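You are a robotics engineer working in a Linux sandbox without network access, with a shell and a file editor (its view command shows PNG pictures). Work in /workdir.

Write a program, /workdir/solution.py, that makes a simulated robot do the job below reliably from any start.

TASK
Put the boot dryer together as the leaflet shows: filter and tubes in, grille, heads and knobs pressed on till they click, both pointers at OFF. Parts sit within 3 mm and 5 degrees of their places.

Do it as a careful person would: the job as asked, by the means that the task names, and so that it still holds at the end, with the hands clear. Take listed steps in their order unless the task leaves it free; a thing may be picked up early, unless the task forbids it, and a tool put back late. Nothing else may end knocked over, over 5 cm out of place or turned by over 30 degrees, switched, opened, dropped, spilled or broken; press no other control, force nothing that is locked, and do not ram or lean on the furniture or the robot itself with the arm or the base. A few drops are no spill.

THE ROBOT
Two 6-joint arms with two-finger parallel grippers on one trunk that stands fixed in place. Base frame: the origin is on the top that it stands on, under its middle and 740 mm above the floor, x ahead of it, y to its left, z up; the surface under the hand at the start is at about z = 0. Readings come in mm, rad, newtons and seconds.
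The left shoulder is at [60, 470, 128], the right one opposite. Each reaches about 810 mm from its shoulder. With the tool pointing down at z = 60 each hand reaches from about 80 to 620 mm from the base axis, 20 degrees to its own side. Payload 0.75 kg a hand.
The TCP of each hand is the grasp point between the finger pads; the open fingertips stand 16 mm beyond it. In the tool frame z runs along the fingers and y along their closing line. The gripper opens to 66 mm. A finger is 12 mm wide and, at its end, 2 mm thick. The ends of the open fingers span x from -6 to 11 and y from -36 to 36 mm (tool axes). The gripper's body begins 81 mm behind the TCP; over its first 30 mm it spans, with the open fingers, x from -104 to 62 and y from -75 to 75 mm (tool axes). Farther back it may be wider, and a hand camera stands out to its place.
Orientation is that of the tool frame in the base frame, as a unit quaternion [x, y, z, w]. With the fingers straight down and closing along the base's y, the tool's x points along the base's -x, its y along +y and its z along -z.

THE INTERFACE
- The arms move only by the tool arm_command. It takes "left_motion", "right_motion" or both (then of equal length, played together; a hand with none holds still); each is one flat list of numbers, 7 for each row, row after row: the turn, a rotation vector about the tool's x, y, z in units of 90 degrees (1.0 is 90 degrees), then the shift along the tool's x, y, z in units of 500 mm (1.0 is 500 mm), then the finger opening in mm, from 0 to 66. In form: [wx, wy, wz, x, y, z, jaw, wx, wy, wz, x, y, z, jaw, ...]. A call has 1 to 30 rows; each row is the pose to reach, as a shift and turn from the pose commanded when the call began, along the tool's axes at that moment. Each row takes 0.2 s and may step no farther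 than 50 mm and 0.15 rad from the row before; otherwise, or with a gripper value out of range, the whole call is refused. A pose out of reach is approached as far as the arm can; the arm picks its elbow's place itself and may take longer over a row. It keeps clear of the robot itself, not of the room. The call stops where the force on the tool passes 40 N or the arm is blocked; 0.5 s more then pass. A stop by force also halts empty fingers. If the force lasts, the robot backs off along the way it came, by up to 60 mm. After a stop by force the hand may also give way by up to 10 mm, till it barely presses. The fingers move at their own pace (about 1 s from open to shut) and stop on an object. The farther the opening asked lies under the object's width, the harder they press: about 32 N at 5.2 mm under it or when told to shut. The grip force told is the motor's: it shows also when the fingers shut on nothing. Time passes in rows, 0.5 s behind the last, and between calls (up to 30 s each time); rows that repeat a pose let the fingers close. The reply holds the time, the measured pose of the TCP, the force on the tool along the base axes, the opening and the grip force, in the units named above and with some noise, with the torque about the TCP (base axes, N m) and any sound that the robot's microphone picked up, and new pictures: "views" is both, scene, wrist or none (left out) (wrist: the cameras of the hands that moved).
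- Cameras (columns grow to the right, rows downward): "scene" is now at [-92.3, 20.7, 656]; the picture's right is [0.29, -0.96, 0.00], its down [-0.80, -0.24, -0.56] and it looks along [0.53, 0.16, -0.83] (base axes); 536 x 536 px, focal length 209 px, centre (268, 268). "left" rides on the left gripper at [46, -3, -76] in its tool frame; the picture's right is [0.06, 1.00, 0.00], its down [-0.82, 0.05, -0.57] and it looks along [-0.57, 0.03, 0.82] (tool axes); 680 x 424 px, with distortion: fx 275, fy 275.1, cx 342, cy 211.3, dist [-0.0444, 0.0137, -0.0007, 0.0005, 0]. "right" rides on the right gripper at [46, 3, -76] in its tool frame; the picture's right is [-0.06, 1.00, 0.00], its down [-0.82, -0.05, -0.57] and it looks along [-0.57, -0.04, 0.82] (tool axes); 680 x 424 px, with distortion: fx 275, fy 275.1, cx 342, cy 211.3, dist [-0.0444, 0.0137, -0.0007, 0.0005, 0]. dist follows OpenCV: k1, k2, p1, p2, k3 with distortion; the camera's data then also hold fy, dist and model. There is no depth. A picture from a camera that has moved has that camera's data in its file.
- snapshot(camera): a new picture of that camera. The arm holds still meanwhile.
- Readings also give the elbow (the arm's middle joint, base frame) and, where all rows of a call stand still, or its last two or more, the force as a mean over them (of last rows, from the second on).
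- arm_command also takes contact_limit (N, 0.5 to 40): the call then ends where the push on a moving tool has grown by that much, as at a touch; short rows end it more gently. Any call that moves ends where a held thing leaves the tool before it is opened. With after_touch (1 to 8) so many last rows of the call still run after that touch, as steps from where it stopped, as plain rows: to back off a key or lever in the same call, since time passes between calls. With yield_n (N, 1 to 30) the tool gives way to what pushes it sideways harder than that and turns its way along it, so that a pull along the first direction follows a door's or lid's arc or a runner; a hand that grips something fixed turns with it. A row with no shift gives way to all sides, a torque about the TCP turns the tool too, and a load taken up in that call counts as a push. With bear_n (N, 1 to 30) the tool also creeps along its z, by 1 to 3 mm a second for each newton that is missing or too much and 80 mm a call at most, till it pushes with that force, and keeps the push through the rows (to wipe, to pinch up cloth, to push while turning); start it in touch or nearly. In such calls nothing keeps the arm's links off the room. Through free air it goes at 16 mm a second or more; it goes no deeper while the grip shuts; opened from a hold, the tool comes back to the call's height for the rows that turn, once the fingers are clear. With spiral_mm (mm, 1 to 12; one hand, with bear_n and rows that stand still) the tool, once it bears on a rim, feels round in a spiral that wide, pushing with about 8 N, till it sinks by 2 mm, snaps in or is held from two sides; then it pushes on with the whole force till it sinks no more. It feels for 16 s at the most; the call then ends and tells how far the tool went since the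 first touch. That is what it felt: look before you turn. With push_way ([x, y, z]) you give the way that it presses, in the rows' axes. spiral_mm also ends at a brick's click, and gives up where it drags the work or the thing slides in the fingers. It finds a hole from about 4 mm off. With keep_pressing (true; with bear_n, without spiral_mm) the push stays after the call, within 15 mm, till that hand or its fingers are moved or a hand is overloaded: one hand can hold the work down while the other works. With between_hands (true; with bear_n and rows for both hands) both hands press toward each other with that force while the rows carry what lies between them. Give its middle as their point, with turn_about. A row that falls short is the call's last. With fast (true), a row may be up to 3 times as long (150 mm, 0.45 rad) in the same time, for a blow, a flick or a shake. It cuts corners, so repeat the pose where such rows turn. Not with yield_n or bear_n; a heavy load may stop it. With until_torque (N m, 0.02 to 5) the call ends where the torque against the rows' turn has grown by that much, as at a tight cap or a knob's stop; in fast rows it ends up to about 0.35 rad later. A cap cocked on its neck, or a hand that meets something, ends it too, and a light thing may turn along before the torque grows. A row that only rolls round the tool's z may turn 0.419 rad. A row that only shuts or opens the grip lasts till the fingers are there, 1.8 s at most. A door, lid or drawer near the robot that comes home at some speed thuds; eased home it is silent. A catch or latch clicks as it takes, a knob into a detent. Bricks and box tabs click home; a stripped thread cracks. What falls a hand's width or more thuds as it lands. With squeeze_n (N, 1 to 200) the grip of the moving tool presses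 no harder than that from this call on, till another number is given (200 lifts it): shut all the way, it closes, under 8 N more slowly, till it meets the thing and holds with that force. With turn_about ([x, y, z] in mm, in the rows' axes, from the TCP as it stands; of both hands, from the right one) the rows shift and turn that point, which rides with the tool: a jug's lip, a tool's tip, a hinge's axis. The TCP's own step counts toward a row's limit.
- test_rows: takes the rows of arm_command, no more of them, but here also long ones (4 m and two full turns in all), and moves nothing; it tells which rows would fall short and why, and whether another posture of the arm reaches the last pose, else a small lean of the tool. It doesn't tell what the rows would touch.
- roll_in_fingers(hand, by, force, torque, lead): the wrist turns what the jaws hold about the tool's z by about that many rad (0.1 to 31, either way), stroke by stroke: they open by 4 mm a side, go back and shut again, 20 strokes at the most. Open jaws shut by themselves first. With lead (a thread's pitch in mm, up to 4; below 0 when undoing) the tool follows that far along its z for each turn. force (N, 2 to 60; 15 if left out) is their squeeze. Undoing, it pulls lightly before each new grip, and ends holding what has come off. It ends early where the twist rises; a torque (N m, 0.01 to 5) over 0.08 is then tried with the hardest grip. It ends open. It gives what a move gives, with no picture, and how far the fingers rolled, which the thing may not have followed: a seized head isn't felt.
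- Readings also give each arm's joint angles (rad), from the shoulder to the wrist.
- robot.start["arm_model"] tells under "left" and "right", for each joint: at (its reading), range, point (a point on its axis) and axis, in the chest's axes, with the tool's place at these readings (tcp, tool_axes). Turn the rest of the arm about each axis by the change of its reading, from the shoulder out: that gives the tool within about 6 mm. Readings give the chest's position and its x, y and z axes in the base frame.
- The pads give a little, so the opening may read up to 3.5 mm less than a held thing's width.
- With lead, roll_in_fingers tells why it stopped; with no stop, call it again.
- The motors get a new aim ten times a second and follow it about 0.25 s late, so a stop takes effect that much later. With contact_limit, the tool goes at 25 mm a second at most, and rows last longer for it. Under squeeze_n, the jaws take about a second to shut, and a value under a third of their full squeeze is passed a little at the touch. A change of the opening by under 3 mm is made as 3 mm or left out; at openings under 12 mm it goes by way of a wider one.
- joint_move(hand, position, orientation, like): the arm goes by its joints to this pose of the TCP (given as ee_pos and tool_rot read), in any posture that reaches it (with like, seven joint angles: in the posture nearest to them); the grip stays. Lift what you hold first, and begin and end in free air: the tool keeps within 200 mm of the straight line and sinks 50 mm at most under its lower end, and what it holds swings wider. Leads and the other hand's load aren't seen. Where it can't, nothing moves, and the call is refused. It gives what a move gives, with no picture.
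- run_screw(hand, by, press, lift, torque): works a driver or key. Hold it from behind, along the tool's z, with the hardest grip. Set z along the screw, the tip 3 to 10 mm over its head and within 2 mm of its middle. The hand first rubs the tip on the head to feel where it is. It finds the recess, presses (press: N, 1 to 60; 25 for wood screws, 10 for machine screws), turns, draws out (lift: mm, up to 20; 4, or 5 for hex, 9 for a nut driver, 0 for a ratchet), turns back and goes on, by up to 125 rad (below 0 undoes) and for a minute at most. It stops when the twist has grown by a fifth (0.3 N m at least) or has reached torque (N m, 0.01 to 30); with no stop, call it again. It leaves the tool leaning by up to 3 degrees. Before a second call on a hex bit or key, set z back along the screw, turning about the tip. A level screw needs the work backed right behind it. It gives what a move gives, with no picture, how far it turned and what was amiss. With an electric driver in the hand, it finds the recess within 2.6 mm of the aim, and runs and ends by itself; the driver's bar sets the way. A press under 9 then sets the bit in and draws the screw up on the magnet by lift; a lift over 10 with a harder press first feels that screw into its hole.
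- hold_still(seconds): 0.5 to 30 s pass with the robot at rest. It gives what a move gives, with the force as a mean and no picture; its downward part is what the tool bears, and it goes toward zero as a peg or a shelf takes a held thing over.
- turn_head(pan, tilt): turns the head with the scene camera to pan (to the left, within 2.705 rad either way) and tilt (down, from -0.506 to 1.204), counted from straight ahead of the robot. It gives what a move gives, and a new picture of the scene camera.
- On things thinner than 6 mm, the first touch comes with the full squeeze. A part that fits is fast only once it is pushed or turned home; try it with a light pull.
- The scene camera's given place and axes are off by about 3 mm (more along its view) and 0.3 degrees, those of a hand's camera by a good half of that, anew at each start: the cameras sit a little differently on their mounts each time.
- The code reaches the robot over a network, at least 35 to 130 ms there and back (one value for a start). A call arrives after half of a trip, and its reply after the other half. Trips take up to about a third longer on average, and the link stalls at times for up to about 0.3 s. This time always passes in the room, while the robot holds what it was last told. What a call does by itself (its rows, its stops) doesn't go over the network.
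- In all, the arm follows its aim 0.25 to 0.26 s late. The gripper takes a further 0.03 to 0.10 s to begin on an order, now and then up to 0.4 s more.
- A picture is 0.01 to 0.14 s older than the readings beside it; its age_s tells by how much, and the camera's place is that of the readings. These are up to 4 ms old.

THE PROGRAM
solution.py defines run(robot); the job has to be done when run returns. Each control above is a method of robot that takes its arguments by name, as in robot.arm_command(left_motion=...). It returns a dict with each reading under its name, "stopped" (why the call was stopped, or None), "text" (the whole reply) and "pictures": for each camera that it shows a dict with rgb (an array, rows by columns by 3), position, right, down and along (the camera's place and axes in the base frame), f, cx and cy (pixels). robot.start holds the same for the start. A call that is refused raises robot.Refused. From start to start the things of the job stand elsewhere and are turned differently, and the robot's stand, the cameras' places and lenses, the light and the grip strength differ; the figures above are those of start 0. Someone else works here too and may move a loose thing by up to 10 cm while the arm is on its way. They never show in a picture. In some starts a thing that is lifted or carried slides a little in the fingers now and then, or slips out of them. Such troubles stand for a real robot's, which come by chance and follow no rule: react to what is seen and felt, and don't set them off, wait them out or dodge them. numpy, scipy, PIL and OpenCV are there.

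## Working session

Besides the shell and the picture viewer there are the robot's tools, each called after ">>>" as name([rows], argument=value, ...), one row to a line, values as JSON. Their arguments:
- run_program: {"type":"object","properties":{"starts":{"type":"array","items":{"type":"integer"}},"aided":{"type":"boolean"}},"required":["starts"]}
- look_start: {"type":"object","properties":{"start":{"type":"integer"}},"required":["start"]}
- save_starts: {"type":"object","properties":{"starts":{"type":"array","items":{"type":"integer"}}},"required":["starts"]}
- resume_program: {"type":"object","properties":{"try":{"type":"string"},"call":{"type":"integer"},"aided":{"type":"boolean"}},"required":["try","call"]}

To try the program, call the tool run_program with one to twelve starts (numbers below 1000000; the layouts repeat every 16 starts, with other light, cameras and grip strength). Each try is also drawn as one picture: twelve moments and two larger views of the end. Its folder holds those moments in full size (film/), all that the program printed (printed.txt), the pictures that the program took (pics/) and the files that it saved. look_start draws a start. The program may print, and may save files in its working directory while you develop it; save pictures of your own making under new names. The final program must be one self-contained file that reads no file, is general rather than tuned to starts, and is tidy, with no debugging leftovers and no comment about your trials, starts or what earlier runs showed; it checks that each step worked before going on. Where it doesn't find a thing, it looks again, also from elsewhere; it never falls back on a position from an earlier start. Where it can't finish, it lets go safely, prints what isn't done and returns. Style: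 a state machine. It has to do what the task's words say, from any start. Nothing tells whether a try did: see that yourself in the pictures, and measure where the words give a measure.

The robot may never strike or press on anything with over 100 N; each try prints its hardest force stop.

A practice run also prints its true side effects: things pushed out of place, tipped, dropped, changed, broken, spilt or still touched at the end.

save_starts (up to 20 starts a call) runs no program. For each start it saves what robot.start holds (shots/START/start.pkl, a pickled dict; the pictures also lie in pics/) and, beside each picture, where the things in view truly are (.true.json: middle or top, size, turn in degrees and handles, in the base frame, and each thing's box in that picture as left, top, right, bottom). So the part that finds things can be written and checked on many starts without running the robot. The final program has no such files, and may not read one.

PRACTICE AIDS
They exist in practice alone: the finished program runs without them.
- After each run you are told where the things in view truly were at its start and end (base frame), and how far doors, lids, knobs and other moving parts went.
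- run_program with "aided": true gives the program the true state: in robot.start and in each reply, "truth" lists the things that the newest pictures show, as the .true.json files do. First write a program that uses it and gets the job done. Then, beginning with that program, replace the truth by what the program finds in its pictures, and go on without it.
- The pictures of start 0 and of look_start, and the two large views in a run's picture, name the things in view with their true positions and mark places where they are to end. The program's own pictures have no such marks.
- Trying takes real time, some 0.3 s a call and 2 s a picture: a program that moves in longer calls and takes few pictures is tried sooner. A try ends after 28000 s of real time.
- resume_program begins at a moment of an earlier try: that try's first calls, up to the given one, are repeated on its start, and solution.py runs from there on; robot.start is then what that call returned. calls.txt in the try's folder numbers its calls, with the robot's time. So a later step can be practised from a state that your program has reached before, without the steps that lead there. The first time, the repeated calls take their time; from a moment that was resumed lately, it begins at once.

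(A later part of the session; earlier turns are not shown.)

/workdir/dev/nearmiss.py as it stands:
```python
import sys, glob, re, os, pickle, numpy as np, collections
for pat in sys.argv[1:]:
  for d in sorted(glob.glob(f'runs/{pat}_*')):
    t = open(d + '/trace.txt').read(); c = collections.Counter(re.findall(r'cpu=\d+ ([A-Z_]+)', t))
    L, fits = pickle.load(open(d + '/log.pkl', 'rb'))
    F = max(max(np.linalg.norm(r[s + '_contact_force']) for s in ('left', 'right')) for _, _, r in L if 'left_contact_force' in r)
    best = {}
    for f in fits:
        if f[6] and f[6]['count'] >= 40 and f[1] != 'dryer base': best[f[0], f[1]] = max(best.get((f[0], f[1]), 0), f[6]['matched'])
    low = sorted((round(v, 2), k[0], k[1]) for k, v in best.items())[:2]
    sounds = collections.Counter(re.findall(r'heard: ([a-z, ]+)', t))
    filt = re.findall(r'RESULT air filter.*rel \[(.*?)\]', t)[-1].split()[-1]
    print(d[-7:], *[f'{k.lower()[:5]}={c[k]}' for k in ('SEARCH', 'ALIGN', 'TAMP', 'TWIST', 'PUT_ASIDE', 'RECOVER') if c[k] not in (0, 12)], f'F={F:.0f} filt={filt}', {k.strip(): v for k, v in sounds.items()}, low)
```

>>> run_program(starts=[459,463,464,465,466,467,468,469,470,471,472,473])

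```text
start 459: the program ran to its end; ended at 903 s after 602 calls; force stops 0; side effects: none; picture: runs/056_start459/film.png
truly, at the start (base frame, mm): dryer base middle [435.0, 41.0, 44.0], turned -100.0 degrees; air filter middle [257.0, 196.0, 11.0], turned -16.0 degrees; boot tube middle [486.0, 402.0, 83.0], turned -114.0 degrees; boot tube middle [397.0, 272.0, 83.0], turned -14.0 degrees; glove tube middle [332.0, 343.0, 55.0], turned -9.0 degrees; glove tube middle [268.0, 310.0, 55.0], turned -44.0 degrees; filter grille middle [264.0, 108.0, 14.0], turned -76.0 degrees; heat knob middle [272.0, -133.0, 11.0], turned -27.0 degrees; timer knob middle [171.0, -140.0, 11.0], turned 95.0 degrees; boot head middle [164.0, 160.0, 25.0], turned -172.0 degrees; boot head middle [88.0, 272.0, 25.0], turned -77.0 degrees; glove head middle [127.0, -63.0, 23.0], turned -115.0 degrees; glove head middle [197.0, -31.0, 23.0], turned -84.0 degrees; leaflet middle [669.0, 61.0, 133.0], turned -89.0 degrees
truly, at the end (base frame, mm): dryer base middle [435.0, 41.0, 44.0], turned -100.0 degrees; boot tube middle [489.0, 92.0, 149.0], turned -142.0 degrees; boot tube middle [469.0, -26.0, 149.0], turned 74.0 degrees; glove tube middle [418.0, -82.0, 121.0], turned 48.0 degrees; glove tube middle [461.0, 162.0, 121.0], turned -52.0 degrees; filter grille middle [399.0, 47.0, 80.0], turned -67.0 degrees; heat knob middle [401.0, 116.0, 77.0], turned -102.0 degrees; timer knob middle [378.0, -18.0, 77.0], turned -100.0 degrees; boot head middle [469.0, -26.0, 240.0], turned 111.0 degrees; boot head middle [489.0, 92.0, 240.0], turned 62.0 degrees; glove head middle [418.0, -82.0, 183.0], turned -120.0 degrees; glove head middle [461.0, 162.0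, 184.0], turned -34.0 degrees
#602 The boot dryer is put together.
calls 602 cpu 57

start 463: the program ran to its end; ended at 1044 s after 702 calls; force stops 0; side effects: none; picture: runs/056_start463/film.png
truly, at the start (base frame, mm): dryer base middle [412.0, 18.0, 44.0], turned -90.0 degrees; air filter middle [317.0, 239.0, 11.0], turned -54.0 degrees; boot tube middle [469.0, 414.0, 83.0], turned -72.0 degrees; boot tube middle [470.0, 285.0, 83.0], turned 84.0 degrees; glove tube middle [310.0, 327.0, 55.0], turned 49.0 degrees; glove tube middle [408.0, 250.0, 55.0], turned -84.0 degrees; filter grille middle [261.0, 33.0, 14.0], turned -78.0 degrees; heat knob middle [122.0, 28.0, 11.0], turned 43.0 degrees; timer knob middle [187.0, -72.0, 11.0], turned 17.0 degrees; boot head middle [201.0, 144.0, 25.0], turned -74.0 degrees; boot head middle [73.0, 276.0, 25.0], turned -114.0 degrees; glove head middle [79.0, -169.0, 23.0], turned 164.0 degrees; glove head middle [263.0, -63.0, 23.0], turned -139.0 degrees; leaflet middle [652.0, 142.0, 133.0], turned -87.0 degrees
truly, at the end (base frame, mm): dryer base middle [412.0, 18.0, 44.0], turned -90.0 degrees; air filter middle [376.0, 18.0, 77.0], turned 168.0 degrees; boot tube middle [456.0, -42.0, 149.0], turned 5.0 degrees; boot tube middle [456.0, 78.0, 149.0], turned 62.0 degrees; glove tube middle [416.0, -106.0, 121.0], turned -79.0 degrees; glove tube middle [417.0, 142.0, 121.0], turned -121.0 degrees; filter grille middle [376.0, 18.0, 80.0], turned -97.0 degrees; heat knob middle [366.0, 86.0, 77.0], turned -90.0 degrees; timer knob middle [366.0, -50.0, 77.0], turned -91.0 degrees; boot head middle [456.0, -42.0, 240.0], turned -82.0 degrees; boot head middle [456.0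, 78.0, 240.0], turned 36.0 degrees; glove head middle [416.0, -106.0, 183.0], turned 119.0 degrees; glove head middle [417.0, 141.0, 184.0], turned -144.0 degrees
#702 The boot dryer is put together.
calls 702 cpu 77

start 464: the program ran to its end; ended at 860 s after 574 calls; force stops 0; side effects: none; picture: runs/056_start464/film.png
truly, at the start (base frame, mm): dryer base middle [438.0, 13.0, 44.0], turned -92.0 degrees; air filter middle [209.0, 228.0, 11.0], turned 125.0 degrees; boot tube middle [352.0, 393.0, 83.0], turned 51.0 degrees; boot tube middle [412.0, 269.0, 83.0], turned 98.0 degrees; glove tube middle [326.0, 319.0, 55.0], turned -92.0 degrees; glove tube middle [293.0, 238.0, 55.0], turned -90.0 degrees; filter grille middle [257.0, -7.0, 14.0], turned -120.0 degrees; heat knob middle [304.0, -85.0, 11.0], turned 12.0 degrees; timer knob middle [272.0, -186.0, 11.0], turned -135.0 degrees; boot head middle [211.0, 138.0, 25.0], turned -123.0 degrees; boot head middle [271.0, 396.0, 25.0], turned 120.0 degrees; glove head middle [86.0, -184.0, 23.0], turned 52.0 degrees; glove head middle [125.0, -52.0, 23.0], turned 101.0 degrees; leaflet middle [655.0, 50.0, 133.0], turned -92.0 degrees
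truly, at the end (base frame, mm): dryer base middle [438.0, 13.0, 44.0], turned -92.0 degrees; air filter middle [402.0, 15.0, 77.0], turned 92.0 degrees; boot tube middle [485.0, 71.0, 149.0], turned 16.0 degrees; boot tube middle [481.0, -49.0, 149.0], turned -166.0 degrees; glove tube middle [448.0, 136.0, 121.0], turned -167.0 degrees; glove tube middle [438.0, -112.0, 121.0], turned 135.0 degrees; filter grille middle [402.0, 14.0, 80.0], turned -108.0 degrees; heat knob middle [395.0, 83.0, 77.0], turned -94.0 degrees; timer knob middle [389.0, -53.0, 77.0], turned -93.0 degrees; boot head middle [481.0, -49.0, 240.0], turned -143.0 degrees; boot head middle [485.0, 71.0, 240.0], turned -164.0 degrees; glove head middle [439.0, -111.0, 184.0], turned 6.0 degrees; glove head middle [448.0, 136.0, 183.0], turned 143.0 degrees
#574 The boot dryer is put together.
calls 574 cpu 56

start 465: the program ran to its end; ended at 1021 s after 723 calls; force stops 0; side effects: none; picture: runs/056_start465/film.png
truly, at the start (base frame, mm): dryer base middle [260.0, 55.0, 44.0], turned -135.0 degrees; air filter middle [266.0, 369.0, 11.0], turned -117.0 degrees; boot tube middle [366.0, 536.0, 83.0], turned 61.0 degrees; boot tube middle [461.0, 244.0, 83.0], turned 43.0 degrees; glove tube middle [417.0, 341.0, 55.0], turned 66.0 degrees; glove tube middle [365.0, 308.0, 55.0], turned -159.0 degrees; filter grille middle [114.0, 152.0, 14.0], turned -44.0 degrees; heat knob middle [-31.0, 212.0, 11.0], turned -61.0 degrees; timer knob middle [-78.0, 147.0, 11.0], turned -2.0 degrees; boot head middle [185.0, 308.0, 25.0], turned -52.0 degrees; boot head middle [246.0, 496.0, 25.0], turned -4.0 degrees; glove head middle [-59.0, -147.0, 23.0], turned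 107.0 degrees; glove head middle [51.0, 252.0, 23.0], turned 26.0 degrees; leaflet middle [531.0, -461.0, 133.0], turned 45.0 degrees
truly, at the end (base frame, mm): dryer base middle [260.0, 55.0, 44.0], turned -135.0 degrees; air filter middle [235.0, 81.0, 77.0], turned 123.0 degrees; boot tube middle [250.0, -19.0, 149.0], turned -11.0 degrees; boot tube middle [335.0, 66.0, 149.0], turned 15.0 degrees; glove tube middle [352.0, 139.0, 121.0], turned 36.0 degrees; glove tube middle [176.0, -36.0, 121.0], turned 150.0 degrees; filter grille middle [235.0, 81.0, 80.0], turned -24.0 degrees; heat knob middle [276.0, 136.0, 77.0], turned -136.0 degrees; timer knob middle [180.0, 40.0, 77.0], turned -135.0 degrees; boot head middle [250.0, -19.0, 240.0], turned 160.0 degrees; boot head middle [335.0, 66.0, 240.0], turned 173.0 degrees; glove head middle [176.0, -36.0, 183.0], turned 55.0 degrees; glove head middle [352.0, 139.0, 183.0], turned -40.0 degrees; leaflet middle [531.0, -461.0, 133.0], turned 45.0 degrees
#226 approach: the timer knob isn't where it was
#723 The boot dryer is put together.
calls 723 cpu 71

start 466: the program ran to its end; ended at 962 s after 646 calls; force stops 0; side effects: none; picture: runs/056_start466/film.png
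truly, at the start (base frame, mm): dryer base middle [441.0, 57.0, 44.0], turned -86.0 degrees; air filter middle [182.0, 279.0, 11.0], turned 13.0 degrees; boot tube middle [374.0, 430.0, 83.0], turned -67.0 degrees; boot tube middle [498.0, 292.0, 83.0], turned -99.0 degrees; glove tube middle [363.0, 337.0, 55.0], turned -31.0 degrees; glove tube middle [412.0, 275.0, 55.0], turned -64.0 degrees; filter grille middle [123.0, 61.0, 14.0], turned 107.0 degrees; heat knob middle [287.0, -127.0, 11.0], turned 146.0 degrees; timer knob middle [143.0, -41.0, 11.0], turned 176.0 degrees; boot head middle [287.0, 102.0, 25.0], turned -26.0 degrees; boot head middle [249.0, 402.0, 25.0], turned 57.0 degrees; glove head middle [261.0, -199.0, 23.0], turned 70.0 degrees; glove head middle [246.0, 25.0, 23.0], turned 88.0 degrees; leaflet middle [670.0, 43.0, 133.0], turned -89.0 degrees
truly, at the end (base frame, mm): dryer base middle [441.0, 57.0, 44.0], turned -86.0 degrees; boot tube middle [481.0, 120.0, 149.0], turned -94.0 degrees; boot tube middle [490.0, 1.0, 149.0], turned -3.0 degrees; glove tube middle [454.0, -66.0, 121.0], turned -143.0 degrees; glove tube middle [437.0, 181.0, 121.0], turned -72.0 degrees; filter grille middle [405.0, 55.0, 80.0], turned 141.0 degrees; heat knob middle [390.0, 122.0, 77.0], turned -87.0 degrees; timer knob middle [400.0, -14.0, 77.0], turned -86.0 degrees; boot head middle [490.0, 1.0, 240.0], turned -4.0 degrees; boot head middle [481.0, 120.0, 240.0], turned -66.0 degrees; glove head middle [454.0, -66.0, 184.0], turned -162.0 degrees; glove head middle [437.0, 181.0, 184.0], turned 99.0 degrees
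#421 take: the glove head isn't where it was
#646 The boot dryer is put together.
calls 646 cpu 62

start 467: the program ran to its end; ended at 861 s after 613 calls; force stops 0; side effects: none; picture: runs/056_start467/film.png
truly, at the start (base frame, mm): dryer base middle [409.0, 42.0, 44.0], turned -90.0 degrees; air filter middle [273.0, 184.0, 11.0], turned 108.0 degrees; boot tube middle [197.0, 471.0, 83.0], turned -168.0 degrees; boot tube middle [403.0, 245.0, 83.0], turned -102.0 degrees; glove tube middle [293.0, 434.0, 55.0], turned 82.0 degrees; glove tube middle [366.0, 322.0, 55.0], turned -41.0 degrees; filter grille middle [257.0, 58.0, 14.0], turned 30.0 degrees; heat knob middle [254.0, -43.0, 11.0], turned -75.0 degrees; timer knob middle [202.0, -159.0, 11.0], turned -122.0 degrees; boot head middle [155.0, 211.0, 25.0], turned -72.0 degrees; boot head middle [254.0, 303.0, 25.0], turned -47.0 degrees; glove head middle [172.0, -240.0, 23.0], turned -52.0 degrees; glove head middle [160.0, 13.0, 23.0], turned -77.0 degrees; leaflet middle [641.0, 123.0, 133.0], turned -96.0 degrees
truly, at the end (base frame, mm): dryer base middle [409.0, 42.0, 44.0], turned -90.0 degrees; air filter middle [373.0, 42.0, 78.0], turned 78.0 degrees; boot tube middle [454.0, 103.0, 149.0], turned -91.0 degrees; boot tube middle [454.0, -18.0, 149.0], turned -72.0 degrees; glove tube middle [413.0, 166.0, 121.0], turned 42.0 degrees; glove tube middle [415.0, -82.0, 121.0], turned 38.0 degrees; filter grille middle [373.0, 42.0, 80.0], turned 25.0 degrees; heat knob middle [362.0, 110.0, 77.0], turned -89.0 degrees; timer knob middle [363.0, -26.0, 77.0], turned -88.0 degrees; boot head middle [454.0, -18.0, 240.0], turned -114.0 degrees; boot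 head middle [454.0, 103.0, 240.0], turned -161.0 degrees; glove head middle [415.0, -82.0, 183.0], turned 52.0 degrees; glove head middle [413.0, 166.0, 184.0], turned -47.0 degrees
#613 The boot dryer is put together.
calls 613 cpu 60

start 468: the program ran to its end; ended at 1034 s after 655 calls; force stops 0; side effects: none; picture: runs/056_start468/film.png
truly, at the start (base frame, mm): dryer base middle [432.0, 11.0, 44.0], turned -84.0 degrees; air filter middle [133.0, 246.0, 11.0], turned 25.0 degrees; boot tube middle [294.0, 461.0, 83.0], turned 109.0 degrees; boot tube middle [522.0, 313.0, 83.0], turned 80.0 degrees; glove tube middle [364.0, 336.0, 55.0], turned 16.0 degrees; glove tube middle [287.0, 258.0, 55.0], turned -5.0 degrees; filter grille middle [180.0, 57.0, 14.0], turned -147.0 degrees; heat knob middle [230.0, -156.0, 11.0], turned -29.0 degrees; timer knob middle [230.0, -260.0, 11.0], turned 176.0 degrees; boot head middle [279.0, 168.0, 25.0], turned -91.0 degrees; boot head middle [217.0, 318.0, 25.0], turned 156.0 degrees; glove head middle [49.0, -157.0, 23.0], turned -119.0 degrees; glove head middle [227.0, -31.0, 23.0], turned 169.0 degrees; leaflet middle [658.0, -47.0, 133.0], turned -89.0 degrees
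truly, at the end (base frame, mm): dryer base middle [432.0, 11.0, 44.0], turned -84.0 degrees; air filter middle [395.0, 7.0, 77.0], turned 169.0 degrees; boot tube middle [471.0, 75.0, 149.0], turned 60.0 degrees; boot tube middle [483.0, -45.0, 149.0], turned 161.0 degrees; glove tube middle [449.0, -112.0, 121.0], turned 98.0 degrees; glove tube middle [425.0, 135.0, 121.0], turned -13.0 degrees; filter grille middle [396.0, 7.0, 80.0], turned -160.0 degrees; heat knob middle [379.0, 74.0, 77.0], turned -86.0 degrees; timer knob middle [393.0, -62.0, 77.0], turned -85.0 degrees; boot head middle [483.0, -44.0, 240.0], turned -93.0 degrees; boot head middle [471.0, 75.0, 240.0], turned 49.0 degrees; glove head middle [449.0, -112.0, 183.0], turned 69.0 degrees; glove head middle [425.0, 135.0, 183.0], turned -152.0 degrees
#428 take: the glove head isn't where it was
#655 The boot dryer is put together.
calls 655 cpu 71

start 469: the program ran to its end; ended at 917 s after 643 calls; force stops 0; side effects: none; picture: runs/056_start469/film.png
truly, at the start (base frame, mm): dryer base middle [407.0, 2.0, 44.0], turned 92.0 degrees; air filter middle [194.0, 235.0, 11.0], turned -54.0 degrees; boot tube middle [217.0, 364.0, 83.0], turned 97.0 degrees; boot tube middle [406.0, 273.0, 83.0], turned 121.0 degrees; glove tube middle [259.0, 282.0, 55.0], turned 87.0 degrees; glove tube middle [223.0, 150.0, 55.0], turned 145.0 degrees; filter grille middle [241.0, 43.0, 14.0], turned 14.0 degrees; heat knob middle [167.0, -105.0, 11.0], turned -76.0 degrees; timer knob middle [234.0, -127.0, 11.0], turned -162.0 degrees; boot head middle [144.0, -26.0, 25.0], turned -56.0 degrees; boot head middle [101.0, 256.0, 25.0], turned -42.0 degrees; glove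 head middle [116.0, -216.0, 23.0], turned 177.0 degrees; glove head middle [235.0, -66.0, 23.0], turned 10.0 degrees; leaflet middle [622.0, -57.0, 133.0], turned -88.0 degrees
truly, at the end (base frame, mm): dryer base middle [407.0, 2.0, 44.0], turned 92.0 degrees; boot tube middle [360.0, 60.0, 149.0], turned 81.0 degrees; boot tube middle [365.0, -60.0, 149.0], turned 82.0 degrees; glove tube middle [398.0, 125.0, 121.0], turned -47.0 degrees; glove tube middle [406.0, -122.0, 121.0], turned 123.0 degrees; filter grille middle [443.0, 3.0, 80.0], turned 10.0 degrees; heat knob middle [456.0, -64.0, 77.0], turned 91.0 degrees; timer knob middle [451.0, 72.0, 77.0], turned 91.0 degrees; boot head middle [364.0, -60.0, 240.0], turned -96.0 degrees; boot head middle [360.0, 60.0, 240.0], turned 111.0 degrees; glove head middle [407.0, -122.0, 184.0], turned 173.0 degrees; glove head middle [398.0, 125.0, 183.0], turned 6.0 degrees
#643 The boot dryer is put together.
calls 643 cpu 58

start 470: the program ran to its end; ended at 945 s after 607 calls; force stops 0; side effects: none; picture: runs/056_start470/film.png
truly, at the start (base frame, mm): dryer base middle [431.0, 46.0, 44.0], turned -90.0 degrees; air filter middle [236.0, 188.0, 11.0], turned -54.0 degrees; boot tube middle [315.0, 479.0, 83.0], turned -80.0 degrees; boot tube middle [380.0, 303.0, 83.0], turned -79.0 degrees; glove tube middle [268.0, 329.0, 55.0], turned 137.0 degrees; glove tube middle [166.0, 188.0, 55.0], turned 46.0 degrees; filter grille middle [254.0, 37.0, 14.0], turned -111.0 degrees; heat knob middle [121.0, 26.0, 11.0], turned 163.0 degrees; timer knob middle [163.0, -108.0, 11.0], turned 40.0 degrees; boot head middle [129.0, 108.0, 25.0], turned -120.0 degrees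; boot head middle [157.0, 315.0, 25.0], turned -49.0 degrees; glove head middle [262.0, -178.0, 23.0], turned -118.0 degrees; glove head middle [276.0, -93.0, 23.0], turned -62.0 degrees; leaflet middle [641.0, 70.0, 133.0], turned -89.0 degrees
truly, at the end (base frame, mm): dryer base middle [431.0, 46.0, 44.0], turned -90.0 degrees; air filter middle [395.0, 46.0, 77.0], turned 94.0 degrees; boot tube middle [475.0, -14.0, 149.0], turned 152.0 degrees; boot tube middle [476.0, 105.0, 149.0], turned -99.0 degrees; glove tube middle [436.0, 170.0, 121.0], turned 139.0 degrees; glove tube middle [435.0, -79.0, 121.0], turned 20.0 degrees; filter grille middle [395.0, 46.0, 80.0], turned -106.0 degrees; heat knob middle [385.0, 114.0, 77.0], turned -91.0 degrees; timer knob middle [384.0, -22.0, 77.0], turned -91.0 degrees; boot head middle [475.0, -14.0, 240.0], turned 150.0 degrees; boot head middle [476.0, 105.0, 240.0], turned 87.0 degrees; glove head middle [435.0, -79.0, 183.0], turned -88.0 degrees; glove head middle [436.0, 169.0, 183.0], turned -55.0 degrees
#26 take: the air filter isn't where it was
#607 The boot dryer is put together.
calls 607 cpu 59

start 471: the program ran to its end; ended at 766 s after 555 calls; force stops 0; side effects: none; picture: runs/056_start471/film.png
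truly, at the start (base frame, mm): dryer base middle [253.0, 66.0, 44.0], turned -128.0 degrees; air filter middle [294.0, 334.0, 11.0], turned 39.0 degrees; boot tube middle [543.0, 462.0, 83.0], turned 177.0 degrees; boot tube middle [422.0, 223.0, 83.0], turned -154.0 degrees; glove tube middle [357.0, 264.0, 55.0], turned 74.0 degrees; glove tube middle [363.0, 371.0, 55.0], turned 85.0 degrees; filter grille middle [130.0, 242.0, 14.0], turned -138.0 degrees; heat knob middle [32.0, 93.0, 11.0], turned -176.0 degrees; timer knob middle [-25.0, 202.0, 11.0], turned 143.0 degrees; boot head middle [189.0, 297.0, 25.0], turned -124.0 degrees; boot head middle [350.0, 492.0, 25.0], turned -144.0 degrees; glove head middle [-95.0, 146.0, 23.0], turned -128.0 degrees; glove head middle [52.0, 182.0, 23.0], turned -133.0 degrees; leaflet middle [531.0, -461.0, 133.0], turned 45.0 degrees
truly, at the end (base frame, mm): dryer base middle [253.0, 66.0, 44.0], turned -128.0 degrees; air filter middle [224.0, 88.0, 77.0], turned -29.0 degrees; boot tube middle [252.0, -9.0, 149.0], turned 106.0 degrees; boot tube middle [325.0, 87.0, 149.0], turned 180.0 degrees; glove tube middle [181.0, -35.0, 121.0], turned 24.0 degrees; glove tube middle [332.0, 162.0, 121.0], turned 57.0 degrees; filter grille middle [224.0, 88.0, 80.0], turned -50.0 degrees; heat knob middle [257.0, 148.0, 77.0], turned -126.0 degrees; timer knob middle [175.0, 41.0, 77.0], turned -128.0 degrees; boot head middle [252.0, -9.0, 240.0], turned -11.0 degrees; boot head middle [325.0, 87.0, 240.0], turned 160.0 degrees; glove head middle [181.0, -35.0, 183.0], turned -75.0 degrees; glove head middle [332.0, 161.0, 183.0], turned -93.0 degrees; leaflet middle [531.0, -461.0, 133.0], turned 45.0 degrees
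#555 The boot dryer is put together.
calls 555 cpu 55

start 472: the program ran to its end; ended at 907 s after 611 calls; force stops 0; side effects: none; picture: runs/056_start472/film.png
truly, at the start (base frame, mm): dryer base middle [372.0, 100.0, 44.0], turned -82.0 degrees; air filter middle [63.0, 226.0, 11.0], turned -128.0 degrees; boot tube middle [258.0, 341.0, 20.0], turned -145.0 degrees; boot tube middle [433.0, 339.0, 83.0], turned 18.0 degrees; glove tube middle [324.0, 438.0, 16.0], turned -67.0 degrees; glove tube middle [364.0, 355.0, 55.0], turned -80.0 degrees; filter grille middle [81.0, 70.0, 14.0], turned -91.0 degrees; heat knob middle [121.0, -49.0, 11.0], turned -71.0 degrees; timer knob middle [215.0, -61.0, 11.0], turned 21.0 degrees; boot head middle [212.0, 236.0, 25.0], turned -80.0 degrees; boot head middle [215.0, 316.0, 25.0], turned -2.0 degrees; glove head middle [215.0, -221.0, 23.0], turned -143.0 degrees; glove head middle [201.0, 136.0, 23.0], turned 172.0 degrees
truly, at the end (base frame, mm): dryer base middle [372.0, 100.0, 44.0], turned -82.0 degrees; boot tube middle [425.0, 46.0, 149.0], turned -108.0 degrees; boot tube middle [409.0, 165.0, 149.0], turned -2.0 degrees; glove tube middle [394.0, -23.0, 121.0], turned -78.0 degrees; glove tube middle [361.0, 223.0, 121.0], turned -91.0 degrees; filter grille middle [337.0, 95.0, 80.0], turned -41.0 degrees; heat knob middle [318.0, 161.0, 77.0], turned -82.0 degrees; timer knob middle [336.0, 26.0, 77.0], turned -83.0 degrees; boot head middle [425.0, 46.0, 240.0], turned -174.0 degrees; boot head middle [409.0, 165.0, 240.0], turned 83.0 degrees; glove head middle [394.0, -23.0, 183.0], turned -137.0 degrees; glove head middle [361.0, 223.0, 183.0], turned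 -176.0 degrees
#611 The boot dryer is put together.
calls 611 cpu 61

start 473: the program ran to its end; ended at 907 s after 618 calls; force stops 0; side effects: none; picture: runs/056_start473/film.png
truly, at the start (base frame, mm): dryer base middle [427.0, 27.0, 44.0], turned -98.0 degrees; air filter middle [194.0, 76.0, 11.0], turned 176.0 degrees; boot tube middle [364.0, 387.0, 83.0], turned -152.0 degrees; boot tube middle [416.0, 240.0, 83.0], turned -72.0 degrees; glove tube middle [253.0, 294.0, 55.0], turned -70.0 degrees; glove tube middle [348.0, 282.0, 55.0], turned -71.0 degrees; filter grille middle [155.0, -18.0, 14.0], turned -79.0 degrees; heat knob middle [265.0, -21.0, 11.0], turned 128.0 degrees; timer knob middle [205.0, -139.0, 11.0], turned 139.0 degrees; boot head middle [142.0, 148.0, 25.0], turned -170.0 degrees; boot head middle [168.0, 289.0, 25.0], turned 115.0 degrees; glove head middle [70.0, -222.0, 23.0], turned -59.0 degrees; glove head middle [273.0, 70.0, 23.0], turned -12.0 degrees; leaflet middle [662.0, 65.0, 133.0], turned -92.0 degrees
truly, at the end (base frame, mm): dryer base middle [427.0, 27.0, 44.0], turned -98.0 degrees; air filter middle [391.0, 33.0, 77.0], turned -162.0 degrees; boot tube middle [463.0, -38.0, 149.0], turned -71.0 degrees; boot tube middle [480.0, 80.0, 149.0], turned -73.0 degrees; glove tube middle [414.0, -96.0, 121.0], turned 152.0 degrees; glove tube middle [450.0, 149.0, 121.0], turned -114.0 degrees; filter grille middle [391.0, 33.0, 80.0], turned -41.0 degrees; heat knob middle [391.0, 101.0, 77.0], turned -99.0 degrees; timer knob middle [371.0, -33.0, 77.0], turned -98.0 degrees; boot head middle [463.0, -38.0, 240.0], turned 126.0 degrees; boot head middle [480.0, 80.0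, 240.0], turned 22.0 degrees; glove head middle [414.0, -96.0, 183.0], turned -97.0 degrees; glove head middle [450.0, 149.0, 184.0], turned -2.0 degrees
#618 The boot dryer is put together.
calls 618 cpu 54
```

```bash
cd /workdir; python3 dev/nearmiss.py 056 2>&1 | tail -20; python3 dev/audit.py 056 2>&1 | tail -30; grep -h "CHECK " runs/056*/trace.txt | awk '{print $2}' | sort | uniq -c; grep -h "CHECK " runs/056*/trace.txt | awk '{print $NF}' | sort -n | tail -5
```

```text
tart459 align=14 tamp=1 F=26 filt=-0.8 {'snap': 7} [(0.57, 288, 'glove tube'), (0.6, 283, 'glove tube')]
tart463 searc=1 align=16 tamp=1 F=25 filt=-0.2 {'snap': 7} [(0.67, 368, 'glove tube'), (0.68, 363, 'glove tube')]
tart464 tamp=1 F=23 filt=-0.5 {'snap': 7} [(0.57, 257, 'glove tube'), (0.58, 262, 'glove tube')]
tart465 searc=1 align=15 tamp=2 twist=1 recov=1 F=36 filt=-0.4 {'snap': 7} [(0.06, 226, 'timer knob'), (0.62, 113, 'heat knob')]
tart466 searc=1 align=13 tamp=1 recov=1 F=23 filt=-0.6 {'snap': 7} [(0.04, 421, 'glove head'), (0.59, 612, 'boot tube')]
tart467 tamp=1 F=21 filt=-0.3 {'snap': 7} [(0.64, 303, 'glove tube'), (0.64, 306, 'glove tube')]
tart468 searc=1 align=14 tamp=1 recov=1 F=22 filt=-0.2 {'snap': 7} [(0.01, 428, 'glove head'), (0.58, 283, 'glove tube')]
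tart469 tamp=1 twist=2 F=24 filt=-0.5 {'snap': 7} [(0.72, 291, 'glove tube'), (0.75, 239, 'timer knob')]
tart470 searc=1 tamp=1 recov=1 F=24 filt=-0.5 {'snap': 7} [(0.01, 26, 'air filter'), (0.66, 573, 'boot tube')]
tart471 tamp=1 F=24 filt=-0.1 {'snap': 7} [(0.61, 265, 'glove tube'), (0.68, 286, 'boot tube')]
tart472 align=13 tamp=1 put_a=1 F=19 filt=-0.5 {'snap': 7} [(0.6, 264, 'glove tube'), (0.64, 268, 'glove tube')]
tart473 tamp=1 F=23 filt=-0.8 {'snap': 7} [(0.6, 537, 'boot tube'), (0.65, 302, 'glove tube')]
723
(15, '056_start465', 526, 'survey', 0.08)
(22, '056_start469', 181, 'carry', 0.13)
(23, '056_start459', 125, 'carry', 0.25)
(25, '056_start465', 471, 'survey', 0.05)
(26, '056_start459', 108, 'approach', 0.47)
(27, '056_start469', 585, 'survey', 0.15)
(28, '056_start459', 296, 'survey', 0.26)
(28, '056_start471', 450, 'survey', 0.13)
(28, '056_start472', 507, 'survey', 0.16)
(29, '056_start467', 365, 'survey', 0.09)
(29, '056_start470', 416, 'survey', 0.24)
(30, '056_start463', 501, 'survey', 0.47)
margins
(130, '056_start468', 2, 'stow', -0.11)
(133, '056_start470', 2, 'stow', -0.1)
(147, '056_start470', 46, 'search', -0.02)
(136, '056_start470', 44, 'search', -0.0)
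(137, '056_start470', 42, 'search', 0.01)
(141, '056_start468', 443, 'search', 0.02)
(93, '056_start465', 720, 'check_over', 0.04)
(141, '056_start466', 436, 'search', 0.04)
     96 True
1.9
1.9
2.0
2.2
2.3
```

```bash
cd /workdir && for r in 465 466 468 470; do echo == $r; grep -n -B6 -A14 '^!! [at]' runs/056_start$r/trace.txt | cut -c1-170 | head -34; done
```

```text
== 465
247-   #223 fit-scene dryer base: m=0.91 n=510 s=0.60 d=[-0.1 -0.4  0. ] [-0.   0.   0.3]
248-#223 t=298.7 cpu=23 CALIBRATE
249-#223 t=298.7 cpu=23 CHOOSE
250-#223 t=298.7 cpu=23 APPROACH left timer knob@[-78.4 148.9  10.2] lean 0 yaw 0.0 tilt 10 aside=False
251-   #226 fit timer knob: m=0.06 n=175 s=0.03 d=[ 1.7  5.7 -0.1] [ 0.   0.  -0.1]
252-   lost timer knob@[-78.4 148.9  10.2] lean 0 yaw 0.0
253:!! approach: the timer knob isn't where it was
254-#226 t=308.5 cpu=24 RECOVER
255-#229 t=312.4 cpu=24 SURVEY
256-   #232 fit-scene dryer base: m=0.91 n=510 s=0.61 d=[-0.1 -0.4  0. ] [-0.   0.   0.2]
257-#232 t=320.1 cpu=24 CALIBRATE
258-#232 t=320.1 cpu=24 SEARCH
259-   #235 fit dryer base: m=0.63 n=525 s=0.31 d=[2.7 1.6 2.9] [ 0.2 -0.3 -0.2]
260-   #238 fit dryer base: m=0.80 n=370 s=0.39 d=[2.6 1.8 1.9] [ 0.3 -0.  -0.3]
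261-   #240 fit dryer base: m=0.91 n=500 s=0.44 d=[1.3 0.3 0.4] [ 0.1 -0.1 -0.1]
262-   #242 fit dryer base: m=0.89 n=362 s=0.42 d=[-0.4 -0.   0.9] [-0.1  0.2 -0.3]
263-   #244 fit dryer base: m=0.91 n=210 s=0.48 d=[-0.2  1.4 -0. ] [ 0.2 -0.  -0.1]
264-   #248 fit dryer base: m=0.75 n=122 s=0.44 d=[-1.3 -2.5  3.4] [-0.3  0.1  0. ]
265-   #250 fit dryer base: m=0.90 n=143 s=0.53 d=[ 1.4 -1.3  0.5] [-0.1 -0.1  0.2]
266-   #252 fit dryer base: m=0.98 n=505 s=0.68 d=[ 0.2 -2.6 -0.1] [-0.1  0.   0.1]
267-   #254 fit dryer base: m=0.92 n=286 s=0.62 d=[-1.3 -0.6  0.2] [0.  0.2 0.1]
== 466
465-#415 t=583.7 cpu=43 CHOOSE
466-#415 t=583.7 cpu=44 APPROACH left glove head@[252.8  24.9  23. ] lean 0 yaw 0.0 tilt 10 aside=False
467-   #418 fit glove head: m=0.96 n=135 s=0.48 d=[-3.7 -0.3 -1.2] [ 0.2  0.1 -0. ]
468-   #419 fit-scene dryer base: m=0.92 n=66 s=0.39 d=[0.6 1.1 0. ] [-0.  -0.   0.1]
469-#419 t=593.1 cpu=44 TAKE
470-   #421 fit glove head: m=0.04 n=135 s=0.03 d=[-0.2  0.1 -0. ] [0. 0. 0.]
471:!! take: the glove head isn't where it was
472-#421 t=594.6 cpu=45 RECOVER
473-#424 t=598.4 cpu=45 SURVEY
474-   #427 fit-scene dryer base: m=0.96 n=314 s=0.57 d=[-0.   1.4  0. ] [-0.  0.  0.]
475-   lost glove head@[249.4  24.5  22.6] lean 0 yaw 0.0
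476-#427 t=605.8 cpu=45 CALIBRATE
477-#427 t=605.8 cpu=45 SEARCH
478-   #431 fit dryer base: m=0.79 n=237 s=0.44 d=[ 0.6 -0.4  0.4] [-0.1 -0.1 -0. ]
479-   #433 fit dryer base: m=0.71 n=84 s=0.40 d=[ 0.2  0.3 -0.3] [ 0.1  0.  -0. ]
480-   #435 fit dryer base: m=0.83 n=247 s=0.53 d=[ 0.8 -0.2  0.4] [ 0.  -0.  -0.1]
481-   #437 fit dryer base: m=0.91 n=285 s=0.58 d=[ 0.7 -0.2 -0.1] [ 0.   0.1 -0.1]
482-   #439 fit dryer base: m=0.91 n=117 s=0.49 d=[-0.4 -0.  -0. ] [-0.  0.  0.]
483-   #444 fit dryer base: none
484-   #446 fit dryer base: none
485-   #449 fit dryer base: m=0.82 n=273 s=0.41 d=[ 2.  -0.8  0.6] [-0.  -0.2  0. ]
== 468
506-#422 t=623.3 cpu=53 CHOOSE
507-#422 t=623.3 cpu=53 APPROACH left glove head@[234.9 -29.6  23. ] lean 0 yaw 0.0 tilt 10 aside=False
508-   #425 fit glove head: m=0.89 n=136 s=0.35 d=[ 0.4 -0.7 -2.2] [0.1 0.2 0. ]
509-   #426 fit-scene dryer base: m=0.95 n=19 s=0.30 d=[ 0.2 -0.4 -0. ] [ 0.  0. -0.]
510-#426 t=633.6 cpu=54 TAKE
511-   #428 fit glove head: m=0.01 n=135 s=0.01 d=[-0.  -0.1  0. ] [-0. -0. -0.]
512:!! take: the glove head isn't where it was
513-#428 t=635.6 cpu=54 RECOVER
514-#431 t=639.7 cpu=54 SURVEY
515-   #434 fit-scene dryer base: m=0.93 n=284 s=0.58 d=[-0.7  1.1  0. ] [-0.  -0.   0.1]
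516-   lost glove head@[235.5 -30.2  22.2] lean 0 yaw 0.0
517-#434 t=648.0 cpu=54 CALIBRATE
518-#434 t=648.0 cpu=54 SEARCH
519-   #438 fit dryer base: none
520-   #440 fit dryer base: m=0.79 n=201 s=0.38 d=[-0.2 -0.1  0.1] [ 0.1 -0.   0.1]
521-   #442 fit dryer base: m=0.80 n=197 s=0.46 d=[2.1 1.  1.4] [ 0.1 -0.2  0.1]
522-   #445 fit dryer base: none
523-   #447 fit dryer base: m=0.87 n=161 s=0.41 d=[-1.2  0.7 -0.5] [0.  0.2 0. ]
524-   #451 fit dryer base: m=0.71 n=254 s=0.41 d=[2.  2.4 0.1] [ 0.2 -0.2 -0.3]
525-   #453 fit dryer base: m=0.86 n=14 s=0.18 d=[-0.2 -3.2 -2.2] [-0.3 -0.1  0.1]
526-   #455 fit dryer base: m=0.91 n=101 s=0.52 d=[-3.6 -1.4  3.6] [0.  0.4 0.1]
== 470
28-#20 t=60.5 cpu=11 CHOOSE
29-#20 t=60.5 cpu=11 APPROACH left air filter@[237.1 193.9  11. ] lean 0 yaw 0.0 tilt 10 aside=False
30-   #23 fit air filter: m=0.72 n=172 s=0.38 d=[-0.8 -1.2 -0.9] [ 0.1 -0.1 -0. ]
31-   #24 fit-scene dryer base: m=0.93 n=480 s=0.63 d=[-0.1  0.4  0. ] [-0.  0.  0.]
32-#24 t=71.2 cpu=12 TAKE
33-   #26 fit air filter: m=0.01 n=172 s=0.01 d=[ 0.  -0.1 -0. ] [ 0. -0. -0.]
34:!! take: the air filter isn't where it was
35-#26 t=72.6 cpu=12 RECOVER
36-#29 t=76.7 cpu=12 SURVEY
37-   #32 fit-scene dryer base: m=0.94 n=596 s=0.63 d=[-0.3  0.4  0. ] [-0.  0.  0.]
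38-   lost air filter@[236.3 192.7  10.8] lean 0 yaw -0.0
39-#32 t=85.4 cpu=13 CALIBRATE
40-#32 t=85.4 cpu=13 SEARCH
41-   #36 fit dryer base: m=0.82 n=597 s=0.44 d=[-1.8 -1.3 -0.5] [-0.1  0.1  0.1]
42-   #39 fit dryer base: m=0.84 n=480 s=0.50 d=[0.5 0.2 0.3] [ 0. -0. -0.]
43-   #41 fit dryer base: m=0.89 n=295 s=0.51 d=[-0.5  0.9 -0.2] [0.  0.1 0. ]
44-   #43 fit dryer base: none
45-   #45 fit dryer base: m=0.93 n=290 s=0.57 d=[-0.6  1.1  0.3] [0.1 0.  0. ]
46-   #48 fit dryer base: m=0.90 n=599 s=0.51 d=[-3.2  3.2  3.6] [0.3 0.4 0.1]
47-   #50 fit dryer base: m=0.94 n=34 s=0.41 d=[-1.   0.6  1.7] [0.1 0.1 0. ]
48-   #52 fit dryer base: m=0.96 n=387 s=0.61 d=[-2.7  1.1  1.3] [0.2 0.2 0.1]
```

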